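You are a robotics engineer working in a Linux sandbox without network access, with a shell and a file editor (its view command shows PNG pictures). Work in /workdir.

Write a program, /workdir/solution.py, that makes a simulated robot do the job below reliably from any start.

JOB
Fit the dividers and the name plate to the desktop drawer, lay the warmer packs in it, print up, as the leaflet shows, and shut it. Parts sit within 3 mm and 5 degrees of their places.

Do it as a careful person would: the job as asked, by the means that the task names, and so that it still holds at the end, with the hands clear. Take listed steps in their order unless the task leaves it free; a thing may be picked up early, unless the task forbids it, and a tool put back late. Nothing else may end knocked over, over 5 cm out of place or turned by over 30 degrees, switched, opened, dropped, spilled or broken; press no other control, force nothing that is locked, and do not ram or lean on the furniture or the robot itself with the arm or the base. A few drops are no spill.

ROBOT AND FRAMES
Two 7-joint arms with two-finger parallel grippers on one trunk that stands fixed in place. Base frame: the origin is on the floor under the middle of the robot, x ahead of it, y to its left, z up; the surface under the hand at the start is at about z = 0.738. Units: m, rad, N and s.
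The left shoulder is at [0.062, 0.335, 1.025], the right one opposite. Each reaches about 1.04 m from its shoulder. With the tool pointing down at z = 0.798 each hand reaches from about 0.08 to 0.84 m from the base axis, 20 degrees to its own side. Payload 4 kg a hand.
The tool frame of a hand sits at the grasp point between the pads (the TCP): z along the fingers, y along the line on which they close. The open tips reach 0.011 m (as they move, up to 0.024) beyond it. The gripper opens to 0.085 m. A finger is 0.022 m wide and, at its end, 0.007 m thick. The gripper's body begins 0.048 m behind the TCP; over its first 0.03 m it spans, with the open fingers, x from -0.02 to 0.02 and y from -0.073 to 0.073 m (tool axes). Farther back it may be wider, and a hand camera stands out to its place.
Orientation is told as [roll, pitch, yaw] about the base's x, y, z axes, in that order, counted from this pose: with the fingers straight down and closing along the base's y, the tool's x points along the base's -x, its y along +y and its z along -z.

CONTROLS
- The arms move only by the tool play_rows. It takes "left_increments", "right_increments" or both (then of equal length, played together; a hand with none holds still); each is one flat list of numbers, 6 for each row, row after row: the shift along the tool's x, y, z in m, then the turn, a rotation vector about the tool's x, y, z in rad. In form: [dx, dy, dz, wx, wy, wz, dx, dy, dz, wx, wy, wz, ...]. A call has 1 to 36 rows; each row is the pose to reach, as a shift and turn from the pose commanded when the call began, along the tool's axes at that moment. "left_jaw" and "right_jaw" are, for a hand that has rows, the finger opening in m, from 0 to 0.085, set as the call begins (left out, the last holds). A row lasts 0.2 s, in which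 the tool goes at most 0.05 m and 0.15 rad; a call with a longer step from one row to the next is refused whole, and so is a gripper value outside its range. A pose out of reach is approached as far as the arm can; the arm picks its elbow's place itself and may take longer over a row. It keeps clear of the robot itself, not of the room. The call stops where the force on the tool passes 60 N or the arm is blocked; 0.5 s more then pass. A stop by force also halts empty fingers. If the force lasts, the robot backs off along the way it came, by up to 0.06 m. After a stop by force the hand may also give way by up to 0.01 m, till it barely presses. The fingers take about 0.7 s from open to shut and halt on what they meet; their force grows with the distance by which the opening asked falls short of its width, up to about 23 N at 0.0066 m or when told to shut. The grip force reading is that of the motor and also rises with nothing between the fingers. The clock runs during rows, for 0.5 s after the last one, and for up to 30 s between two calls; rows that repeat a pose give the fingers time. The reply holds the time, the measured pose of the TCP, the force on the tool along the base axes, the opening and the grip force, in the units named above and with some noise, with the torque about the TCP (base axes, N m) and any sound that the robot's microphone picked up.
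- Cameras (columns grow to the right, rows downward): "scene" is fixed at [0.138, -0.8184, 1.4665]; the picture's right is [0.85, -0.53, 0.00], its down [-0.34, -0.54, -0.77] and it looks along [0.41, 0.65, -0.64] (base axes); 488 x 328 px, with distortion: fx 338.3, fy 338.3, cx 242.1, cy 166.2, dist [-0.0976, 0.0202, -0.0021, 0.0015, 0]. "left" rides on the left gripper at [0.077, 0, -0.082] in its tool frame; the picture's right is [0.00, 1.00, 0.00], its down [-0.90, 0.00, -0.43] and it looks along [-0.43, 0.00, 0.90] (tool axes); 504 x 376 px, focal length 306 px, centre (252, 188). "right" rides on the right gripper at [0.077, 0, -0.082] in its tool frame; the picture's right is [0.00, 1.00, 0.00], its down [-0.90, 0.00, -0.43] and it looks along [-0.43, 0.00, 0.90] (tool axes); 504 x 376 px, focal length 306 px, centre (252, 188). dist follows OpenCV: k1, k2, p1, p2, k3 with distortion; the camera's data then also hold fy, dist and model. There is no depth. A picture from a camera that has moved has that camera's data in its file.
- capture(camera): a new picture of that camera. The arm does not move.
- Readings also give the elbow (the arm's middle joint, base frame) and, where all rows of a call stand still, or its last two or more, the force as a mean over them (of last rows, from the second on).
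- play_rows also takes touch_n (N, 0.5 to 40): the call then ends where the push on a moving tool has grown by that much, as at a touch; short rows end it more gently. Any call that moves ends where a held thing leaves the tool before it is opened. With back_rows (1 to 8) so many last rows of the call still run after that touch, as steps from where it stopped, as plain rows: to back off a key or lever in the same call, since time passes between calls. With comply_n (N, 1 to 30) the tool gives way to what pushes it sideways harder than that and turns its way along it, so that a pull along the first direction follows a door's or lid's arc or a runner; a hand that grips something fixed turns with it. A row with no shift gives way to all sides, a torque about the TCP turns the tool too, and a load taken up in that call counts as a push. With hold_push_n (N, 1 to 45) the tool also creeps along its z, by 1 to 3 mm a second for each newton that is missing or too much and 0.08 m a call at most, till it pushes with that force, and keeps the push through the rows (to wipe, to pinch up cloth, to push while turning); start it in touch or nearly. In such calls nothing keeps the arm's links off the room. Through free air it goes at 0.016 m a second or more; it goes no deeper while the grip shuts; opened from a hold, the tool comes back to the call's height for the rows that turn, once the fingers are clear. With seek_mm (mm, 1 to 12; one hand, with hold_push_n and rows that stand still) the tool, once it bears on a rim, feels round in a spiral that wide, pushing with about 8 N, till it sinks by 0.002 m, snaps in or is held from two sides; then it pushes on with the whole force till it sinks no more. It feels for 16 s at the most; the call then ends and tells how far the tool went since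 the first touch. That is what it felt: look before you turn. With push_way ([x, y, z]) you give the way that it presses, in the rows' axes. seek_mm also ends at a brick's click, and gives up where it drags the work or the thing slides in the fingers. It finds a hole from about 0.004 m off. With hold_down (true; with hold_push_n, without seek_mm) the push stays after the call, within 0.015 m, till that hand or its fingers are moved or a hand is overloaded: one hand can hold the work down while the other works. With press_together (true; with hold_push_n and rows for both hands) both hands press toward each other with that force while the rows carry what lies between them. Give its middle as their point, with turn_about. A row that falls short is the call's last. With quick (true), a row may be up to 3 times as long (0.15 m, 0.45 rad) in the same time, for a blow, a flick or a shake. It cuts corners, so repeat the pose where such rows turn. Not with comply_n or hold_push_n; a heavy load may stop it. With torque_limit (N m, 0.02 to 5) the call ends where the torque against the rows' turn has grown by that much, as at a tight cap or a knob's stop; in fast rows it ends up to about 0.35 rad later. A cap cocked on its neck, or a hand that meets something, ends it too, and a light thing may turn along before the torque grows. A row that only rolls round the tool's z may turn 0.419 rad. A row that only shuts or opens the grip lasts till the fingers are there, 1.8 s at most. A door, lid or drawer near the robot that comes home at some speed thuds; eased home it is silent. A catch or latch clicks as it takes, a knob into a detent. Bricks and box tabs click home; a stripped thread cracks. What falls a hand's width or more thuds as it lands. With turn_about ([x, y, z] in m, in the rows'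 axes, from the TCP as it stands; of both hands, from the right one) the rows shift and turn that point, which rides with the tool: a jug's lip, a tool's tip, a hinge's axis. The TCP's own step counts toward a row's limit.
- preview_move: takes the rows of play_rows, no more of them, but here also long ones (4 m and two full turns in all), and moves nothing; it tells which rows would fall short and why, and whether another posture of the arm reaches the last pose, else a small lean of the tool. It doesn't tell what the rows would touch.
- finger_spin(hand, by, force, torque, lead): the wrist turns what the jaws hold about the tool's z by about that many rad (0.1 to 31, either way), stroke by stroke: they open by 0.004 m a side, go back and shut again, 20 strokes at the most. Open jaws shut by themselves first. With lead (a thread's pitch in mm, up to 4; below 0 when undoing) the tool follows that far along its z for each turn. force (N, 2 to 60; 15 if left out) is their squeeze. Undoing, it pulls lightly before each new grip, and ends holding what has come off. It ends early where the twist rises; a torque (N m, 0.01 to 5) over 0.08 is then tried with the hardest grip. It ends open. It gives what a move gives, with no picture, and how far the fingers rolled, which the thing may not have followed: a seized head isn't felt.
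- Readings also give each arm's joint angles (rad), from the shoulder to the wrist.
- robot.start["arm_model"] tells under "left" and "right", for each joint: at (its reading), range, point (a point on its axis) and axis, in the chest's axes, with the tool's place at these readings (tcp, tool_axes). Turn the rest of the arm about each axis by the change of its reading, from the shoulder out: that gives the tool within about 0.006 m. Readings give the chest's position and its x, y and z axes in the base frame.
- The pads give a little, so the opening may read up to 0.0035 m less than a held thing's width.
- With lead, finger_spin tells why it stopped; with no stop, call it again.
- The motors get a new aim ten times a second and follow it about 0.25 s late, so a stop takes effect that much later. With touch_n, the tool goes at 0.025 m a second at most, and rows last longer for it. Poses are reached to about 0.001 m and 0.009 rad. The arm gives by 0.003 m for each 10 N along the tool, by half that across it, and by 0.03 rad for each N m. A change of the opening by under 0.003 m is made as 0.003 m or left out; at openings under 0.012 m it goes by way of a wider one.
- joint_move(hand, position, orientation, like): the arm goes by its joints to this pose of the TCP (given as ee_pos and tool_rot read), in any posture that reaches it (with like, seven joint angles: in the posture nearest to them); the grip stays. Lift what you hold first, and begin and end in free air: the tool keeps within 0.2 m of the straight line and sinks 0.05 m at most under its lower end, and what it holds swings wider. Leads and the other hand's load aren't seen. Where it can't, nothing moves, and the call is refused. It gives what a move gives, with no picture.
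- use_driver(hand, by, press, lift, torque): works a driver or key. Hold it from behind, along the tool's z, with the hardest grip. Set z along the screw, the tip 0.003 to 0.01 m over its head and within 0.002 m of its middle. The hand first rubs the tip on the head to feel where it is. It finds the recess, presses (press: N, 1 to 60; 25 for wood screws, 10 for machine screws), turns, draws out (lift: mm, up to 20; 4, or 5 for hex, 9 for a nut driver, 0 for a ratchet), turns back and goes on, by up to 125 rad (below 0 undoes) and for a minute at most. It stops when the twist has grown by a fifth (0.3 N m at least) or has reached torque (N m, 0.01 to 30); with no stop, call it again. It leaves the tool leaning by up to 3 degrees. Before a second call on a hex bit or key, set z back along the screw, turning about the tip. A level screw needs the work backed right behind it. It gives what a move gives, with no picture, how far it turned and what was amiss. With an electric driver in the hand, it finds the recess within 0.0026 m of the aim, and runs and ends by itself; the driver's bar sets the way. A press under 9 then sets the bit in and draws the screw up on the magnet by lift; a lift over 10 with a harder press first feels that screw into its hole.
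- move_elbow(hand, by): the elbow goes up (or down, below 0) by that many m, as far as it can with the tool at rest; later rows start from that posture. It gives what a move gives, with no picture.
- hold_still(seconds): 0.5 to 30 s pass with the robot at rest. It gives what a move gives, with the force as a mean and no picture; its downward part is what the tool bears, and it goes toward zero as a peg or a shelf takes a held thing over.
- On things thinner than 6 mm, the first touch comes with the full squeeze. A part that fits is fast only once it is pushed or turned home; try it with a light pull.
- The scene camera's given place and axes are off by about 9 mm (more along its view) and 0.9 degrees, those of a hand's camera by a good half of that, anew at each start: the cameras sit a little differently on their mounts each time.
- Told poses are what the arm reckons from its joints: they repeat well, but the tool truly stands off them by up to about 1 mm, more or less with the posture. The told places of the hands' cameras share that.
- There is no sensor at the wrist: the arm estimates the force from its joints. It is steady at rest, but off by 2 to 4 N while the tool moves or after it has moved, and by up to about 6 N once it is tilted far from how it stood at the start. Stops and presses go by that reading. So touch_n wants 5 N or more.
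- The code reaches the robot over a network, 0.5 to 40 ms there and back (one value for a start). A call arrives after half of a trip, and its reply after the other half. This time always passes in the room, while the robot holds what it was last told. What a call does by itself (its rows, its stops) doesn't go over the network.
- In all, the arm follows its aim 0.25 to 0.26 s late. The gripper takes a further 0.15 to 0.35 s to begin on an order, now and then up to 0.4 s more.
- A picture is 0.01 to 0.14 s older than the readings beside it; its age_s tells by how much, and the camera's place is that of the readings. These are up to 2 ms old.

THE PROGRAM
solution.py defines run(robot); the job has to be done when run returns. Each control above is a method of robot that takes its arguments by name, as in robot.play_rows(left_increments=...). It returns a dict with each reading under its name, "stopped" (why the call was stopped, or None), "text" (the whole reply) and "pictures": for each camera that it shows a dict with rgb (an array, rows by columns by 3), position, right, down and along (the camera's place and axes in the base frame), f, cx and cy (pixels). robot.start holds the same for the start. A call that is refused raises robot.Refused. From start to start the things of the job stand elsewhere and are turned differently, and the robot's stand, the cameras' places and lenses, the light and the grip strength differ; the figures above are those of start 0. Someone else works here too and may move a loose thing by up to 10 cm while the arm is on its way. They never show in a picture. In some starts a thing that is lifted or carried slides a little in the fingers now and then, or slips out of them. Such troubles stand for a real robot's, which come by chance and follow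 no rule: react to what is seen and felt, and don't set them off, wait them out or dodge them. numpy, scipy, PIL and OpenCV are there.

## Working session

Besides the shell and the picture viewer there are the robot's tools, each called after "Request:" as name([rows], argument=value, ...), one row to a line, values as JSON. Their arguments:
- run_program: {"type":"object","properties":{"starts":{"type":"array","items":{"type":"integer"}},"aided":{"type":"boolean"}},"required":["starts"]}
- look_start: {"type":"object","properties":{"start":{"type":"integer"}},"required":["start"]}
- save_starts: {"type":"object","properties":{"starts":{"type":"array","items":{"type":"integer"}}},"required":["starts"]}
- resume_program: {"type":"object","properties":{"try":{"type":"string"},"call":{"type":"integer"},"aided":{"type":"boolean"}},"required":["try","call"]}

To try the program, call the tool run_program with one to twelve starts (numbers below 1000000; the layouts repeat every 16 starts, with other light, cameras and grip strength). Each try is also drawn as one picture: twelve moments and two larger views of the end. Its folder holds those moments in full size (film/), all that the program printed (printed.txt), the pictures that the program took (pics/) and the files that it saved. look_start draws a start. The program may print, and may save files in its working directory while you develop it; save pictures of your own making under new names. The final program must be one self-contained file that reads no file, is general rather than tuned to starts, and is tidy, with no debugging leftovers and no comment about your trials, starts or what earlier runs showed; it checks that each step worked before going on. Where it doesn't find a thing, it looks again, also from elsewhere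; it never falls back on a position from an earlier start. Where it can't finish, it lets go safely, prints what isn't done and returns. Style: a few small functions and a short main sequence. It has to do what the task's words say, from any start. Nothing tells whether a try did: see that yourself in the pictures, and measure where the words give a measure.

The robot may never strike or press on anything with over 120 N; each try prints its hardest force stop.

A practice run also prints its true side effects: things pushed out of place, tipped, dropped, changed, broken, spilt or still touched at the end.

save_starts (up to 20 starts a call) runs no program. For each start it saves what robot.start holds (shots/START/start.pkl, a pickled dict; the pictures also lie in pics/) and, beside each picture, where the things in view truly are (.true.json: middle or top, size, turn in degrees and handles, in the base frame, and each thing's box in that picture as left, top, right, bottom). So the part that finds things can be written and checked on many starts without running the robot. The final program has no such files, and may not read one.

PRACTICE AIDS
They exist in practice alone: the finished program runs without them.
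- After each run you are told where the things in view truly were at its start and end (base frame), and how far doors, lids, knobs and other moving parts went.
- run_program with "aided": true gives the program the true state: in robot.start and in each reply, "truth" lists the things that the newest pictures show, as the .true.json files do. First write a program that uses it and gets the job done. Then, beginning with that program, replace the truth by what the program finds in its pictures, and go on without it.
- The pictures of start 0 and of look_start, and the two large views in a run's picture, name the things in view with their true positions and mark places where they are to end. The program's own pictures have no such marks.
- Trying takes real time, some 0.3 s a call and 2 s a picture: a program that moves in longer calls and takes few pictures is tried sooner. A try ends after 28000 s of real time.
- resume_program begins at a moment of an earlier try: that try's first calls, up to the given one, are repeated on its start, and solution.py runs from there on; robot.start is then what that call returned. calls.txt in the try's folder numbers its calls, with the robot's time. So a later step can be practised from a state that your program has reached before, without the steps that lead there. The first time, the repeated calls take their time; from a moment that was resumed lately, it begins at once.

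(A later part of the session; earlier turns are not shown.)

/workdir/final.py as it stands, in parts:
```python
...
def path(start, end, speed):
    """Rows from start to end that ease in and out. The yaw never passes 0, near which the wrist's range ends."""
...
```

View /workdir/my/fin_p0.png

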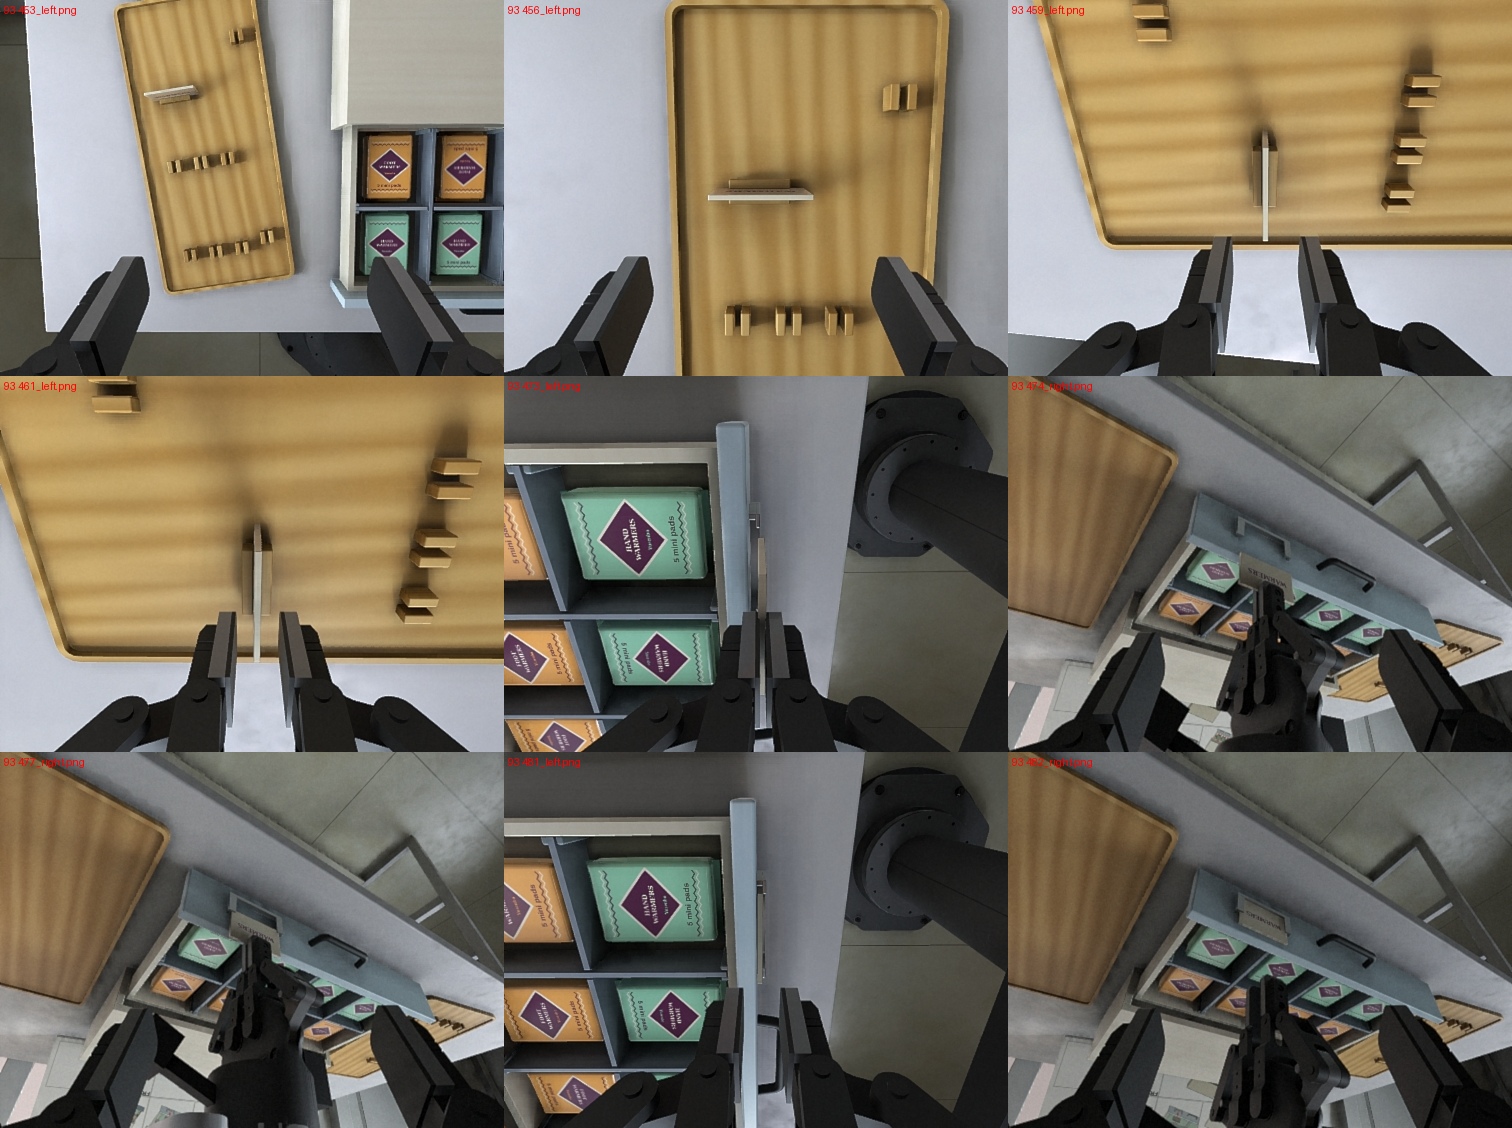

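View /workdir/my/fin_p1.png

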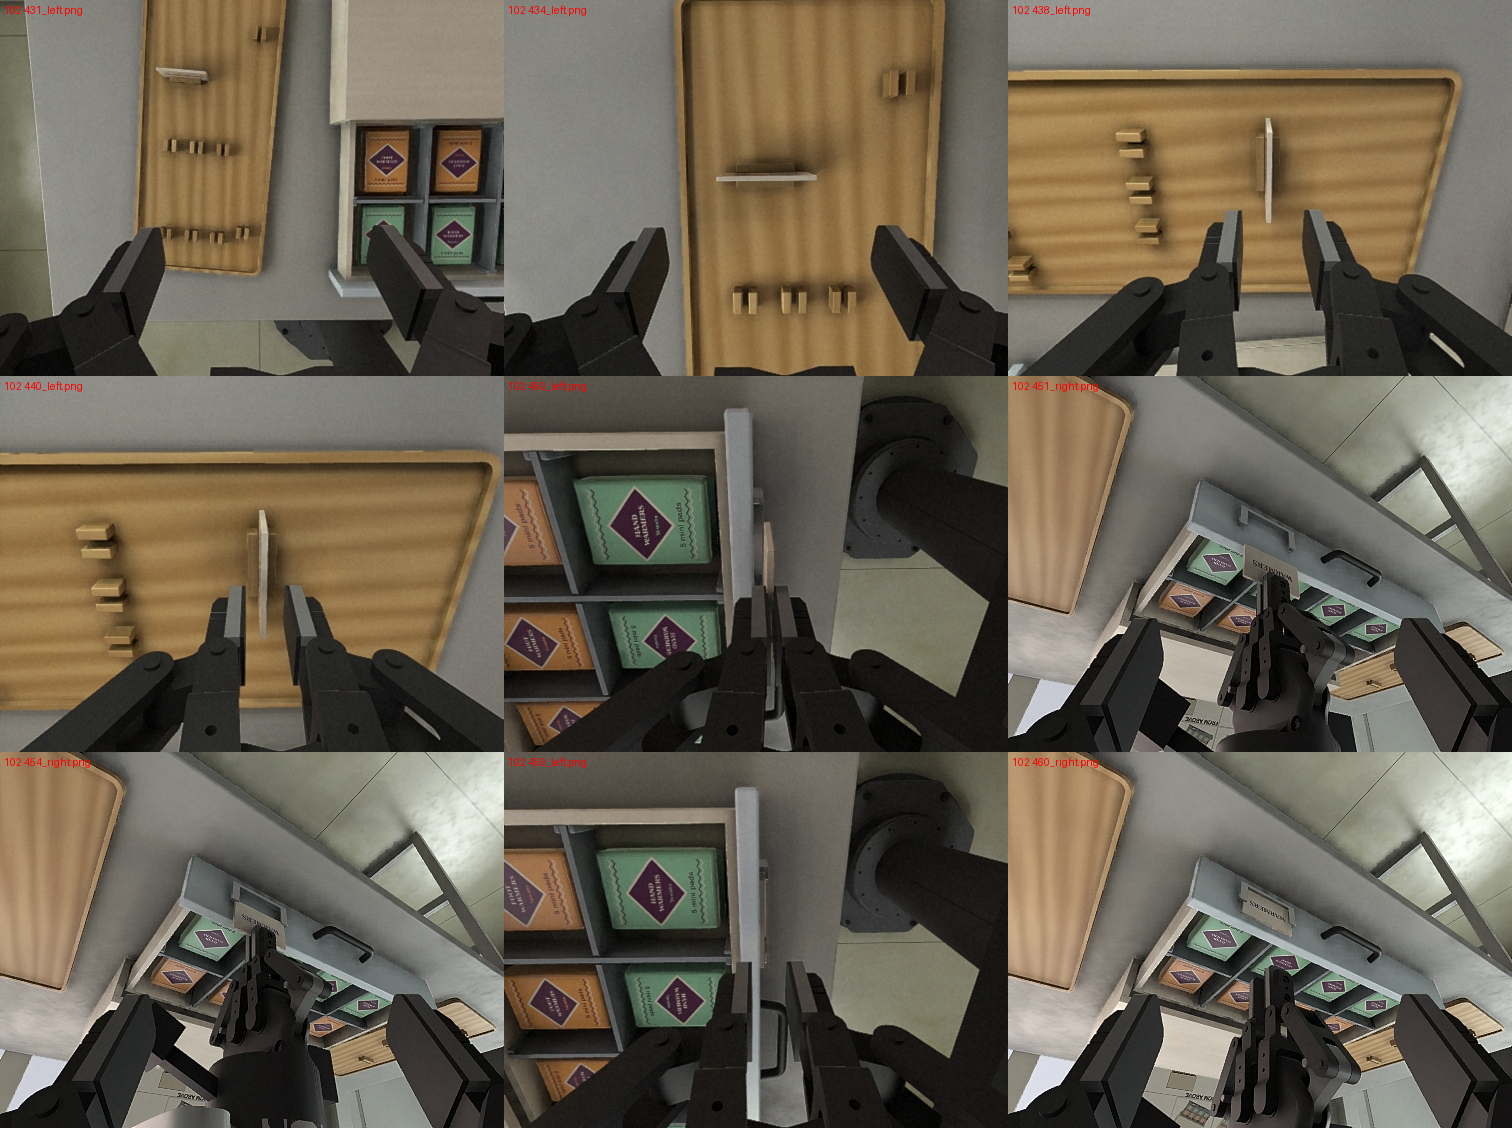

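```bash
cd /workdir && cat fin/e.py
```

```text
# ---------------------------------------------------------------- taking things

# The tool's pose in the thing's frame (hold) and for picking, the thing's pose in its seat, its width between
# the fingers, how far they reach down its sides, and their opening as they come.
Grasp = collections.namedtuple("Grasp", "cost thing hold pick seat width depth opening")
FEEL = 0.009                                    # how far below the top of a flat part the fingers feel for a floor


def upper_side(thing):
    """The middle of the thing's upper side, in its own frame, with z outward."""
    side = max(SIDES[:1] if thing.shape is PACK else SIDES, key=lambda side: thing.pose[2] @ side[:, 2])
    return side @ shift(z=abs(side[:3, 2]) @ thing.shape.half)


def is_pack(thing):
    return thing.shape in (PACK, BLANK)


def is_upright(thing):
    return upper_side(thing)[2, 2] == 1


def is_lying(thing):
    return upper_side(thing)[1, 2] != 0


def apart(a, b, shape):
    """How far the ends of a shape are from each other in two poses."""
    ends = shape.half * [[1, 0, 0], [-1, 0, 0]]
    return np.linalg.norm(apply(a, ends) - apply(b, ends), axis=1).max()


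def both_ways(bench, seat):
    return [bench.drawer.pose @ seat.pose @ turn(z=swap) for swap in (0, PI)]


def is_home(bench, thing, seat):
    return is_upright(thing) and min(apart(pose, thing.pose, thing.shape) for pose in both_ways(bench, seat)) < 0.002


def is_over_unit(bench, thing, margin=0.0):
    return abs(between(bench.drawer.pose, thing.pose)[1, 3]) < INNER_Y + margin


def diagonal_grips(pack):
    """A pack that leans on something can be gripped across two of its long edges by a hand that leans less."""
    slope = np.arctan2(pack.pose[2, 1], pack.pose[2, 2])
    return [shift(x, 0, -PACK.half[2]) @ turn(x=-np.sign(slope) * roll) @ shift(z=-past_middle)
            for roll, past_middle in ((0.18, 0.006), (0.18, 0.002), (0.35, 0.009), (0.35, 0.005), (0.6, 0.012))
            for x in span(0.03, 0.015) if abs(slope) > roll]


def grips(thing):
    """Where the fingertips may go, from the middle of the thing's upper side. They close along y."""
    if is_pack(thing):
        return [shift(x, 0, -depth) for x in span(0.03, 0.015) for depth in (0.014, 0.008)] + diagonal_grips(thing)
    if thing.shape is PLATE and is_lying(thing):
        return [turn(z=PI / 2), shift(0.018), shift(-0.018)]
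    if thing.shape is PLATE:
        return [shift(x, 0, -0.0095) for x in span(0.014, 0.014)]
    if is_lying(thing):
        return [shift(x) for x in span(thing.shape.half[0] - 0.015, 0.0135) if abs(x) > 0.05]
    return [shift(x, 0, -0.019) for x in ([0] if thing.shape is LONG else [0.021, -0.021]) if is_upright(thing)]


def twist(arm, tool):
    """How far the wrist is from the middle of its range."""
    return abs(yaw_and_lean(tool)[0] - arm.easy_yaw(tool[:3, 3]))


def can_lift(arm, tool):
    poses = tool, shift(z=0.08) @ tool, tool @ shift(z=-0.06)
    return all(map(arm.reaches, poses)) and max(map(arm.wrist_bend, poses[1:])) < 1.75 and twist(arm, tool) < 2.7


def has_room(grasp, obstacles):
    """The fingers must shut on nothing else. Beside a part that lies flat they need some leeway, and go deeper."""
    def is_free(opening, deeper=0.0):
        return not inside(apply(grasp.pick @ shift(z=deeper), hand_points(opening)), obstacles)

    if not (is_free(grasp.opening) and is_free(grasp.width + 0.002)):
        return False
    if grasp.thing.shape is BLANK:
        return not inside(apply(grasp.seat @ grasp.hold, hand_points(grasp.opening)), obstacles)
    return not is_lying(grasp.thing) or (is_free(1.5 * grasp.opening - 0.5 * grasp.width)
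                                         and (not is_free(grasp.opening, FEEL) or is_free(grasp.width, FEEL)))


def grasps_at(arm, thing, grip, seats):
    """The ways to hold a thing at a grip with which the arm reaches both it and a seat, leaning as little as can be."""
    tips, aslant = upper_side(thing) @ grip, np.arcsin(grip[2, 1])
    _, half_width, half_height = thing.shape.half @ abs(tips[:3, :3])
    width, depth = 2 * half_width, half_height - tips[:3, 3] @ tips[:3, 2]
    if aslant:                                  # held by its rounded edges, a pack is let go just over its place
        width -= 0.007 * abs(aslant)
        seats = [seat @ shift(z=0.018) @ turn(x=-aslant) for seat in seats]
    slope = abs((thing.pose @ upper_side(thing))[2, 1])
    pitches, leans, cramps = span(0.6, 0.05), np.arange(0, 0.3, 0.04), (0, 0.06, 0.11 + 8 * slope)
    if is_lying(thing):
        pitches, leans, cramps = span(0.2, 0.1), [0], (0, 0.36, 0.66)
    if thing.shape is BLANK:                    # to be turned over, it is taken with the hand well aslant
        pitches = np.outer((1, -1), (0.45, 0.6, 0.75, 0.9)).ravel()
    for flip, pitch in itertools.product((0, PI), pitches):
        hold = (tips @ shift(z=0.011 * abs(np.sin(pitch))) @ turn(y=pitch) @ turn(z=flip) @ DOWN
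                @ shift(z=-tip_reach(width)))
        cost = abs(pitch) + 12 * abs(aslant) + 20 * abs(grip[0, 3]) - 150 * depth + np.linalg.inv(hold)[0, 3]
        for lean in leans:
            pick = arm.leant(thing.pose @ hold, (thing.pose @ tips)[:3, 3], lean)
            if can_lift(arm, pick):
                for seat in (seat for seat in seats or [thing.pose] if can_lift(arm, seat @ hold)):
                    put = seat @ hold
                    strain = 4 * (lean + max(-0.4, put[2, 2])) + max(1.2, twist(arm, pick), twist(arm, put))
                    for room, cramp in zip((0.014, 0.008, 0.003), cramps):
                        yield Grasp(cost + strain + cramp, thing, hold, pick, seat, width, depth, width + room)
                break


def plan_grasp(arm, thing, seats, obstacles):
    """The easiest grasp that has room for the fingers; None if there is none."""
    grasps = [grasp for grip in grips(thing) for grasp in grasps_at(arm, thing, grip, seats)]
    return next((grasp for grasp in sorted(grasps, key=lambda grasp: grasp.cost) if has_room(grasp, obstacles)), None)


def close_in(bench, arm, thing, seats, locate):
    """Comes down till just over the thing, measuring it anew on the way. Gives the grasp."""
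    low = False
    for _ in range(8):
        grasp, before = plan_grasp(arm, thing, seats, bench.obstacles() + [bench.other(arm).hand]), thing.pose
        if grasp is None:
            raise NoRoom(f"the fingers cannot get at the {thing.name}")
        hover = grasp.pick @ shift(z=-grasp.depth - (0.012 if low else 0.052))
        arm.travel(hover, 0 if low else bench.height(0.1), jaw=grasp.opening if low else grasp.opening + 0.01)
        locate(bench, arm, thing, arm.look())
        steady = apart(before, thing.pose, thing.shape) < (0.004 if low else 0.015)
        if steady and low:
            return grasp._replace(pick=thing.pose @ between(before, grasp.pick))
        low = steady
    raise Trouble(f"the views of the {thing.name} do not agree")


def take(bench, arm, thing, seats, locate):
    """Grips the thing. Beside a part that lies flat, the fingers first feel for what it lies on. Gives the grasp."""
    grasp = close_in(bench, arm, thing, seats, locate)
    arm.move(grasp.pick @ shift(z=-grasp.depth - 0.006), 0.05)
    deeper, speed = (FEEL, 0.008) if is_lying(thing) else (0, 0.025)
    if not arm.slide(grasp.pick @ shift(z=deeper), speed, touch_n=7):
        if between(grasp.pick, arm.pose)[2, 3] < -0.4 * grasp.depth:
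            raise NoRoom(f"the fingers meet something beside the {thing.name}")
        arm.slide(arm.pose @ shift(z=tip_reach(grasp.opening) - tip_reach(grasp.width)), speed)
    if not max(grasp.width - 0.004, 0.0012) < arm.grip(grasp.width - 0.007) < grasp.width + 0.003:
        raise Trouble(f"the {thing.name} is not in the fingers")
    sunk = shift(z=between(grasp.pick, arm.pose)[2, 3])
    arm.load = grasp._replace(hold=grasp.hold @ sunk, pick=grasp.pick @ sunk)
    return arm.load


def drag_moves(bench, thing):
    """Ways to drag a thing: short ones, and those that lead away from the unit, first.

    A pack that lies near its place goes straight there. One that leans would slide back from a short way uphill.
    """
    top = level(thing.pose @ upper_side(thing))
    uphill = np.sign(thing.pose[2, 1]) * (is_pack(thing) and abs(thing.pose[2, 1]) > 0.1)
    square = wrap(2 * (heading(bench.drawer.pose) - heading(top))) / 2
    homes = [at_height(pose, top[2, 3]) for seat in PACK_SEATS for pose in both_ways(bench, seat)
             if is_pack(thing) and apart(pose, thing.pose, PACK) < 0.03]
    ends = [top @ shift(x, y) @ turn(z=yaw) for x in span(0.18, 0.015) for y in span(0.048, 0.008)
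            if (x or y) and not 0 < y * uphill < 0.02 for yaw in (0, square)]
    ends.sort(key=lambda end: apart(end, top, thing.shape) - 0.2 * abs(between(bench.drawer.pose, end)[1, 3]))
    return [end @ np.linalg.inv(top) for end in homes + ends]


def drag_holds(arm, top, reach, opening):
    """Tool poses with the fingertips spread along a top, within reach of its middle; the nearest to it first."""
    tools = [level(top) @ shift(x, y, tip_reach(opening)) @ turn(z=side) @ DOWN for side in (PI / 2, -PI / 2)
             for x in span(reach, 0.015) for y in (0, 0.008, -0.008)]
    return sorted(tools, key=lambda tool: abs(between(top, tool)[:2, 3]) @ [1, 5] + 0.002 * twist(arm, tool))


def plan_drag(bench, arm, thing, seats, opening, obstacles):
    """The shortest drag that brings a thing to where it can be gripped: the tool's pose on it, and the move."""
    def passes(points, move):
        return not inside(np.vstack(np.linspace(points, apply(move, points), 12)), obstacles)

    tools = drag_holds(arm, thing.pose @ upper_side(thing), thing.shape.half[0] - opening, opening)
    hand = hand_points(opening) - [0, 0, 0.002]
    rim = thing.shape.half * list(itertools.product(span(0.95, 0.05), (-0.85, 0.85), (-0.85, 0.85)))
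    rim = np.array([point for point in apply(thing.pose, rim) + [0, 0, 0.003] if not inside([point], obstacles)])
    for move in drag_moves(bench, thing) if len(rim) else []:
        there = thing.at(move @ thing.pose)
        if between(bench.drawer.pose, there.pose)[0, 3] > FRONT_X - 0.035 and passes(rim, move):
            grasp = plan_grasp(arm, there, seats, obstacles)
            if grasp and (grasp.opening > grasp.width + 0.01 or is_pack(thing) and is_over_unit(bench, thing)):
                for tool in tools:
                    if arm.reaches(tool) and arm.reaches(move @ tool) and passes(apply(tool, hand), move):
                        return tool, move
    raise NoRoom(f"the fingers cannot get at the {thing.name}")


def drag(bench, arm, thing, opening, tool, *moves):
    """Presses the fingertips on a thing's top and draws it along. Each move counts from where it lies at first."""
    arm.travel(shift(z=0.03) @ tool, bench.height(0.11), jaw=opening)
    arm.slide(shift(z=-0.008) @ tool, 0.012, touch_n=6)
    for move in moves:
        arm.slide(at_height(move @ tool, arm.aim[2, 3]), 0.015, hold_push_n=6, touch_n=11)
        arm.aim = arm.pose
    arm.slide(shift(z=0.04) @ arm.aim)
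    thing.pose = moves[-1] @ thing.pose


def drag_clear(bench, arm, thing, seats):
    """Slides a thing that lies too close to others to where it can be gripped.

    If loose packs hem it in, it goes by a detour that nudges the nearest of them aside.
    """
    opening, obstacles = min(thing.shape.half[0], 0.04), bench.obstacles()
    try:
        plan = plan_drag(bench, arm, thing, seats, opening, obstacles)
    except NoRoom:
        tool, move = plan_drag(bench, arm, thing, seats, opening, [o for o in obstacles if o not in bench.packs])
        there = level(move @ thing.pose)
        nearest = min(bench.packs, key=lambda pack: gap(pack.pose, there))
        aside = 0.016 * there[:3, 1] * np.sign(between(there, nearest.pose)[1, 3])
        plan = tool, shift(*aside) @ move, move
    drag(bench, arm, thing, opening, *plan)
```

```bash
cd /workdir && cat fin/f.py; cat pp.py; cat lg.py; cat rs.py; cat b.sh y.sh r2.sh
```

```text
# ---------------------------------------------------------------- finding dividers and the name plate

def find_parts(bench):
    arm, tray = bench.left, Thing("tray", FULL_TRAY, None)
    for x, y in ((0.08, 0.35), (0.0, 0.45), (0.2, 0.4)):
        tray.pose = bench.drawer.pose @ shift(x, y, TABLE_Z)
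        view = bench.view_drawer(arm, (x - 0.02, y, 0), 0.48)
        if search(tray, [view], (0.2, 0.15, 0, 0, 0, 0.5), ON_TABLE) > 0.6:
            bench.place_tray(at_height(tray.pose, bench.height(TABLE_Z)))
            return
    raise Trouble("the divider tray is not to be seen")


def levelled(part):
    return level(part.pose @ upper_side(part)) @ np.linalg.inv(upper_side(part))


def locate_part(bench, arm, part, view):
    """Measures a part from close by. One that the other hand holds out may sit askew in its fingers."""
    others = bench.known()
    if is_lying(part):
        share = search(part, [view], (0, 0, 0.002, 0, 0.01, 0), (0.001,) + FLAT[1:], others)
    else:
        askew = part.at(part.pose)
        share = search(part, [view], (0, 0.006, 0, 0, 0, 0.03), IN_STAND, others)
        share_askew = search(askew, [view], (0, 0.01, 0, 0, 0, 0.2), IN_STAND, others) if bench.other(arm).load else 0
        if share_askew > share:
            share, part.pose = share_askew, askew.pose
        if (abs(part.pose[2, :2]) < (0.0015 / part.shape.half[0], 0.12)).all():
            part.pose = levelled(part)
    if share < 0.4:
        raise Trouble(f"the {part.name} is not where it was")


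def find_in_stand(bench, arm, part):
    distance = 0.15 + 1.4 * part.shape.half[0]
    view = arm.look_at(part.pose[:3, 3], distance, heading(bench.tray.pose) + PI, 0.1, bench.height(0.13))
    locate_part(bench, arm, part, view)
    align_ends(part, [view], 0.012, bench.waiting + [bench.tray])


def survey(bench):
    """Views of the whole way from the seats to the stands, always from the same places."""
    bench.right.park()
    return [bench.view_drawer(bench.left, (x, y, 0), 0.4, slant=slant)
            for x, y, slant in ((-0.04, -0.02, -0.3), (-0.02, 0.16, 0), (0.02, 0.3, 0))]


def rough_finds(bench, part, views):
    """For each level, and each side that the part can lie on, where the views show it best."""
    finds, sides = [], SIDES[:3 if part.shape is PLATE else 2]
    for side, floor in itertools.product(sides, (TABLE_Z + 0.003, 0, WALL_TOP / 2, WALL_TOP)):
        axes = abs(side[:3, :3])
        finds.append(part.at(bench.drawer.pose @ shift(0.04, 0.15, floor + axes[2] @ part.shape.half) @ side))
        search(finds[-1], views, np.r_[(0.24, 0.4, 0) @ axes, 1.8 * axes[2]], FIXED)
    return finds


def find_change(bench, part, views):
    """The likeliest pose of a part that has come to lie anywhere since the survey before it was picked."""
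    half, known, finds = part.shape.half[0], bench.known(), []
    for view, earlier in zip(views, bench.surveyed):
        view.keep_changes(earlier, bench.height(0))
    for found in [part.at(part.pose)] + rough_finds(bench, part, views):
        search(found, views, (0.6 * half, 0.012, 0.012, 0.9, 0.02 / half, 0.02 / half), TUMBLED)
        align_ends(found, views, 0.6 * half, known)
        share = fit(found, views, TUMBLED, known, (2.5, 1.5))
        shown = [len(outline(view, found, known)[0]) / len(part.shape.points) for view in views]
        fresh = np.dot(shown, [scan(found, view, found.pose[None], 0, known)[0] for view in views]) / (sum(shown) + 0.1)
        is_another = any(thing.shape is part.shape and gap(thing.pose, found.pose) < 0.008 for thing in known)
        if not is_another and apply(found.pose, part.shape.points)[:, 2].min() > bench.height(TABLE_Z - 0.005):
            finds.append((share + fresh, found.pose))
    merit, pose = max(finds, key=lambda find: find[0], default=(0, None))
    return pose if merit > 1.1 else part.pose


def study_part(bench, part):
    """Measures a part that may lie any way, from several sides. Shadows run beside its edges, so it tries many fits."""
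    views, known, finds = bench.look_round(bench.left, part, 0.22 + part.shape.half[0]), bench.known(), []
    guesses = [(part.pose @ shift(0, y) @ turn(x=roll), TUMBLED) for y in span(0.004, 0.004) for roll in span(0.3, 0.3)]
    if is_lying(part):
        guesses += [(at_height(levelled(part), bench.height(floor) + part.shape.half[1]), FLAT) for floor in FLOORS]
    for (pose, freedom), z in itertools.product(guesses, span(0.008, 0.004)):
        part.pose = pose @ shift(z=z)
        finds.append((fit(part, views, freedom, known, (2.5, 1.5)) + 0.08 * (freedom is FLAT), part.pose, freedom))
    _, part.pose, freedom = max(finds, key=lambda find: find[0])
    align_ends(part, views, 0.012, known)
    part.pose = max((part.pose, part.pose @ turn(x=PI)),
                    key=lambda pose: sum(likeness(part, pose, view, known) for view in views) + 0.02 * pose[2, 2])
    if fit(part, views, freedom, known, [1.5]) < 0.7:
        raise Trouble(f"the {part.name} is not to be seen")


def find_fallen(bench, part):
    """Seeks a lost part: in its stand, wherever the scene has changed, and else where it was last."""
    views, tray = survey(bench), bench.tray.at(bench.tray.pose)
    if search(tray, views, (0.01, 0.01, 0, 0, 0, 0.04), SLIDING, bench.known()) > 0.5:
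        bench.place_tray(tray.pose)
    stood = part.at(bench.tray.pose @ STANDS[-1 - len(bench.waiting)].pose)
    in_stand = search(stood, views, (0.02, 0.003, 0.003, 0.15, 0.05, 0.03), TUMBLED, bench.known()) > 0.78
    part.pose = stood.pose if in_stand else find_change(bench, part, views)
    study_part(bench, part)


# ---------------------------------------------------------------- fitting dividers and the name plate

def plan_handover(bench, giver, taker, seats):
    """Where to hold out a part so that the other hand can take it from its upper edge."""
    part, hold, offers = giver.load.thing, giver.load.hold, []
    rolls = 0.75, -0.75, 0.45, -0.45
    for x, y, yaw, roll in itertools.product((0.5, 0.44), (0, 0.1, -0.1), span(PI, PI / 12), rolls):
        pose = shift(x, y, bench.height(0.2)) @ turn(z=yaw) @ turn(x=roll)
        tool = pose @ hold
        if tool[2, 2] < 0 and tool[1, 2] < -0.3 and can_lift(giver, tool):
            grasp = plan_grasp(taker, part.at(pose), seats, [giver.hand.at(tool)])
            if grasp:
                bent_back = max(0.3, -tool[0, 2], -grasp.pick[0, 2])
                offers.append((grasp.cost + max(1.2, twist(giver, tool)) + tool[1, 2] + 5 * bent_back, pose))
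    if not offers:
        raise Trouble(f"the {part.name} cannot be handed over")
    return min(offers, key=lambda offer: offer[0])[1]


def hand_over(bench, giver, taker, seat):
    """A part that lay flat is held by its edges; the other hand takes it by its faces, so that it can be fitted."""
    giver.rise(bench.height(0.13), speed=0.12)
    giver.park(0.12)
    look_over(bench, taker)
    slide_drawer(bench, TRAVEL)
    taker.park()
    part, hold = giver.load.thing, giver.load.hold
    giver.move(plan_handover(bench, giver, taker, both_ways(bench, seat)) @ hold, 0.12)
    part.pose = giver.pose @ np.linalg.inv(hold)
    grasp = take(bench, taker, part, both_ways(bench, seat), locate_part)
    taker.load = grasp._replace(pick=grasp.seat @ grasp.hold)
    giver.release(giver.load.width + 0.012)
    giver.slide(giver.aim @ shift(z=-0.07))
    giver.park()
    taker.park(0.12)


def tipped_in_tray(bench, grasp):
    """The tool pose that sets a held part down aslant in the tray, so that it comes to lie flat."""
    tool = bench.tray.pose @ shift(-0.1) @ turn(y=-0.5) @ turn(z=PI / 2) @ DOWN
    lowest = apply(tool @ np.linalg.inv(grasp.hold), grasp.thing.shape.points)[:, 2].min()
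    return shift(z=bench.height(TABLE_Z + TRAY_FLOOR) - lowest) @ tool


def pick_part(bench, part, seat):
    """Gets the part upright into one hand, which it gives."""
    arm, seats = bench.left, both_ways(bench, seat) if is_upright(part) else []
    try:
        grasp = take(bench, arm, part, seats, locate_part)
    except NoRoom:
        drag_clear(bench, arm, part, seats)
        raise
    arm.slide(shift(z=0.025) @ arm.aim)
    if seats:
        return arm
    if is_lying(part):
        hand_over(bench, arm, bench.right, seat)
        return bench.right
    arm.load = grasp._replace(pick=tipped_in_tray(bench, grasp))
    raise Trouble(f"the {part.name} is the wrong way up")


def watch(bench, arm, seat):
    """Sets the arm's camera where it sees the seat from the front and from its own side."""
    distance, yaw = (0.3, 0.6) if seat.shape is PLATE else (0.39, 1.05)
    point = apply(bench.drawer.pose @ seat.pose, (0, 0, 0.03))
    tool = viewpoint(point, distance, heading(bench.drawer.pose) - arm.sign * yaw, 0.85)
    with contextlib.suppress(OutOfReach):
        arm.travel(tool, bench.height(0.2), jaw=WIDE)


class Watcher:
    """The camera of an arm at rest, with its place made to agree with the drawer's pose as the other arm sees it."""

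    def __init__(self, bench, arm, part):
        self.first, seen = arm.look(), bench.drawer.at(bench.drawer.pose)
        fit(seen, [self.first], SLIGHTLY, bench.contents() + [part], (6, 4, 2.5, 1.5))
        self.correction = bench.drawer.pose @ np.linalg.inv(seen.pose)
        self.first.told = self.correction @ self.first.told

    def look(self):
        view = self.first.arm.look()
        view.told = self.correction @ view.told
        return view


def measure_held(bench, arm, part):
    """Measures the drawer, and the part in the arm's fingers, with both hands' cameras. Gives the watching one."""
    own = arm.look()
    measure_drawer(bench, [own], [part])
    things, watcher = [bench.drawer] + bench.contents(), Watcher(bench, bench.other(arm), part)
    search(part, [own, watcher.first], (0, 0, 0.01, 0, 0.15, 0), (0,) + IN_HAND[1:], things)
    align_ends(part, [own, watcher.first], 0.01, things)
    if fit(part, [own, watcher.first], IN_HAND, things, [1.5]) < 0.6:
        raise Trouble(f"the {part.name} is not to be seen in the fingers")
    return watcher


def insert(bench, arm, part, place):
    """Lowers the held part into its guides. If an end catches, which tilts the part, it lifts it and aims anew.

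    Gives the watching camera.
    """
    entry, clear_of_front, leeway = (0.021, 0.005, 0.002) if part.shape is PLATE else (0.034, 0, 0.005)
    hold, along, checked, released = arm.load.hold, 0.0, 0.02, -0.001
    for across in (0, 0, 0.0012, -0.0012, 0.002, -0.002):
        arm.move(bench.drawer.pose @ shift(-clear_of_front, 0, entry + 0.028) @ place @ hold, 0.08)
        part.pose = arm.pose @ np.linalg.inv(hold)
        watcher = measure_held(bench, arm, part)
        hold, goal = between(part.pose, arm.pose), bench.drawer.pose @ place @ shift(along, across)
        if part.shape is PLATE:                 # the fingers end on the drawer's front; it slides the rest of the way
            checked = released = FRONT_TOP + 0.0003 - apply(place @ hold, hand_points(0.003))[:, 2].min()
        free = all(arm.slide(goal @ shift(z=z) @ hold, 0.02, touch_n=10) for z in (entry + 0.004, checked))
        part.pose = meant = arm.pose @ np.linalg.inv(hold)
        if search(part, [watcher.look()], (0, 0, 0.012, 0, 0.2, 0), IN_GUIDES, [bench.drawer] + bench.contents()) > 0.6:
            lag, tilt = to_six(between(meant, part.pose))[[2, 4]]
            if free and lag + abs(tilt) * part.shape.half[0] < leeway:
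                arm.slide(shift(z=released - checked) @ at_height(arm.pose, arm.aim[2, 3]), 0.015, touch_n=10)
                return watcher
            hold, along = between(part.pose, arm.pose), along + 0.0008 * np.sign(tilt)
        arm.slide(shift(z=0.02) @ arm.aim)
    raise Trouble(f"the {part.name} does not go into its guides")


def is_seated(bench, part, goal, view):
    part.pose = goal
    if part.shape is PLATE:
        return read_name(view, goal) > LEGIBLE
    share = fit(part, [view], IN_SEAT, [bench.drawer] + bench.contents(), (2.5, 1.5))
    return share > 0.62 and apart(goal, part.pose, part.shape) < 0.003


def seat_part(bench, arm, seat):
    """Seats the part that the arm holds, while the other hand's camera watches."""
    part, tool = arm.load.thing, arm.load.seat @ arm.load.hold
    place = between(bench.drawer.pose, arm.load.seat)
    watch(bench, bench.other(arm), seat)
    arm.travel(shift(z=0.07) @ tool, tool[2, 3] + 0.08, speed=0.12)
    watcher = insert(bench, arm, part, place)
    arm.release(0.015)
    arm.slide(shift(z=0.05) @ arm.aim)
    views = [arm.look(), watcher.look()]
    measure_drawer(bench, views, [part.at(bench.drawer.pose @ place)])
    if not is_seated(bench, part, bench.drawer.pose @ place, views[1]):
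        raise Trouble(f"the {part.name} does not sit in its place")


def find_again(bench, part, seat):
    """Finds a part after a mishap. Tells whether it has come to sit in its place after all."""
    look_over(bench, bench.right)
    slide_drawer(bench, TRAVEL)
    if part.shape is PLATE:
        watch(bench, bench.right, seat)
        if read_name(bench.right.look(), bench.drawer.pose @ seat.pose) > LEGIBLE:
            return True
    find_fallen(bench, part)
    return is_home(bench, part, seat)


def fit_part(bench, seat):
    """Fits the next part from the tray or, after a mishap, the one that was being handled."""
    if not bench.loose:
        slide_drawer(bench, TRAVEL)
        bench.surveyed, bench.loose = survey(bench), bench.waiting.pop(0)
        find_in_stand(bench, bench.left, bench.loose)
    elif find_again(bench, bench.loose, seat):
        return bench.tick_off(seat)
    seat_part(bench, pick_part(bench, bench.loose, seat), seat)
    return bench.tick_off(seat)


def press_home(bench, arm, point):
    """Presses down on a point of the drawer's frame with shut fingers. Gives how much too high they stay."""
    tool = bench.drawer.pose @ shift(*point) @ shift(z=tip_reach(0)) @ turn(z=PI) @ DOWN
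    arm.travel(shift(z=0.025) @ tool, bench.height(0.09), jaw=0)
    for push in (8, 25):
        arm.slide(shift(z=-0.0004 * push) @ tool, 0.012, touch_n=push)
        high = arm.pose[2, 3] - tool[2, 3]
        if high < 0.002:
            break
    arm.slide(shift(z=0.03) @ tool)
    return high


def press_dividers(bench):
    """Fingers that brush a divider can draw it up, so all are pressed down where they cross."""
    for y in GUIDES_Y[::-1]:
        arm = bench.left if apply(bench.drawer.pose, (0, y, 0))[1] > -0.1 else bench.right
        bench.other(arm).park()
        if press_home(bench, arm, (0, y, DIVIDER_TOP)) > 0.003:
            raise Trouble("a divider does not go down")


import pickle,sys
log=pickle.load(open(f'runs/{sys.argv[1]}/log.pkl','rb'))
for a in sys.argv[2:]:
    a,b=map(int,a.split('-'))
    for i in range(a,b+1):
        r=log[i][2]
        if log[i][0]!='capture': print(i,r.get('time'),r.get('right_ee_pos'),r.get('right_tool_rot'),r.get('right_opening'),r.get('right_ft_force'),str(r.get('stopped'))[:20])
import pickle,sys,cv2,numpy as np
# lg.py RUN a b : compact call list;  lg.py RUN p c1,c2 : pictures
log=pickle.load(open(f'runs/{sys.argv[1]}/log.pkl','rb'))
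if sys.argv[2]=='p':
    ims=[]; C=[i for i,l in enumerate(log) if l[0]=='capture']
    for k in sys.argv[3].split(','):
        k=min(C,key=lambda c:abs(c-int(k))); im=np.array(list(log[k][2]['pictures'].values())[0]['rgb'],np.uint8)[:,:,::-1].copy()
        ims.append(cv2.putText(im,str(k),(5,20),0,.6,(0,255,255)))
    while len(ims)%3 and len(ims)>3: ims.append(ims[0]*0)
    cv2.imwrite('my/d1.png',np.vstack([np.hstack(ims[i:i+3]) for i in range(0,len(ims),3)]))
else:
    last=None
    for i in range(int(sys.argv[2]),int(sys.argv[3])):
        n,kw,r,st=log[i]; s=[x for x in st.split('>') if x not in('run','persist','call','play','move','travel','_travel2','rise','look_at','look','view_drawer')]
        T=[(t['centre'],t['yaw'],t['tilt']) for t in r.get('truth') or [] if t.get('tilt',0)>2] if n=='capture' else ''
        m='>'.join(s[1:4])+(' STOP %s'%r['stopped'][:20] if r.get('stopped') else '')
        if m!=last or T and T!=globals().get('lt'): print(i,m,T if T!=globals().get('lt') else '')
        last=m; lt=T or globals().get('lt')
import sys,subprocess,os
# rs.py RUN CALL [nsteps] [experiment]
array=lambda x,dtype=None:x; float32=None
S=[eval(l) for l in open(f'runs/{sys.argv[1]}/snaps.txt')]
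if len(sys.argv)<3: print([s[:3] for s in S]); sys.exit()
s=[s for s in S if s[0]==int(sys.argv[2])][0]
import pickle,zlib,base64
if 'colours' in s[3]: s[3]['colours']=('dict',s[3]['colours'])
if s[3].get('surveyed'):
    r=s[3]['surveyed'][0][1] or sys.argv[1]; log=pickle.load(open(f'runs/{r}/log.pkl','rb'))
    s[3]['surveyed']=[('view',r,v[2],base64.b64encode(zlib.compress(pickle.dumps(log[v[2]][2]['pictures']['left']))).decode()) for v in s[3]['surveyed']]
os.system('cat fin/[a-z].py %s src/dev.py dev3.py > solution.py'%' '.join(sys.argv[4:]))
open('solution.py','a').write('\n_RESUME = %r\n'%(s+(int(sys.argv[3]) if len(sys.argv)>3 else 1,),))
if int(sys.argv[1][:3])<43 and s[2]==16: open('solution.py','a').write('_RESUME = _RESUME[:2] + (15,) + _RESUME[3:]\n')
cat fin/[a-z].py > final.py; cat final.py src/dev.py dev3.py > solution.py; python -c "import solution"
echo "$1" > cfg.py; cat fin/[a-z].py > final.py; cat final.py ex12.py cfg.py src/dev.py dev3.py > solution.py; python -c "import solution"
sh r.sh $1 | grep -v 'took 0.056 (0.056\|does not lie in\|took 0.0544 (0.056' | sed 's/ camera.*//; s/ \[\]//'
```

```bash
cd /workdir && ls runs/083_start101/pics/*.png | xargs -n1 basename | sort -n | awk -F_ '$1<480' | tr '\n' ' '; echo; head -5 runs/083_start101/calls.txt | cut -c1-200; cat > pics_sheet.py <<'E'
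import sys,glob,os
from PIL import Image,ImageDraw
fs={int(os.path.basename(p).split('_')[0]):p for p in glob.glob(f'runs/{sys.argv[1]}/pics/*.png')}
ims=[]
for k in sys.argv[2].split(','):
    f=fs[min(fs,key=lambda c:abs(c-int(k)))]
    im=Image.open(f).convert('RGB'); ImageDraw.Draw(im).text((4,4),os.path.basename(f),fill=(255,0,0)); ims.append(im)
W,H=504,376
sh=Image.new('RGB',(W*3,H*((len(ims)+2)//3)))
for i,im in enumerate(ims): sh.paste(im,((i%3)*W,(i//3)*H))
sh.save('my/d1.png')
E
```

```text
000_left.png 000_right.png 000_scene.png 007_right.png 010_right.png 012_right.png 015_right.png 018_right.png 025_left.png 027_left.png 030_left.png 033_left.png 036_left.png 038_left.png 041_left.png 043_left.png 045_left.png 049_left.png 051_left.png 064_left.png 065_right.png 069_right.png 074_left.png 075_right.png 080_left.png 083_left.png 085_left.png 087_left.png 091_left.png 093_left.png 111_right.png 115_left.png 117_left.png 119_left.png 122_left.png 124_left.png 126_left.png 140_right.png 143_left.png 146_left.png 148_left.png 151_left.png 153_left.png 155_left.png 158_left.png 160_left.png 173_right.png 176_left.png 178_left.png 180_left.png 183_left.png 185_left.png 187_left.png 190_left.png 192_left.png 204_right.png 208_left.png 210_left.png 212_left.png 215_left.png 217_left.png 219_left.png 222_left.png 224_left.png 242_right.png 245_left.png 247_left.png 249_left.png 252_left.png 254_left.png 256_left.png 259_left.png 261_left.png 274_right.png 278_left.png 280_left.png 282_left.png 285_left.png 287_left.png 289_left.png 292_left.png 294_left.png 306_right.png 309_left.png 311_left.png 313_left.png 316_left.png 318_left.png 320_left.png 323_left.png 325_left.png 336_right.png 340_left.png 342_left.png 344_left.png 346_left.png 348_left.png 351_left.png 354_left.png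 356_left.png 367_right.png 370_left.png 373_left.png 375_left.png 377_left.png 379_left.png 381_left.png 394_right.png 398_left.png 400_left.png 402_left.png 405_left.png 407_left.png 409_left.png 412_left.png 414_left.png 424_right.png 429_right.png 431_right.png 443_right.png 444_left.png 447_left.png 452_right.png 453_left.png 457_left.png 459_left.png 461_left.png 463_left.png 466_left.png 468_left.png 478_left.png 479_right.png 
1 7.2 s joint_move
2 16.3 s joint_move
3 19.6 s play_rows
4 20.6 s play_rows
5 20.6 s capture
```

```bash
cd /workdir && python pics_sheet.py 083_start101 122,151,160,183,192,215,224,252,261,285,294,325
```

```text
(no output)
```

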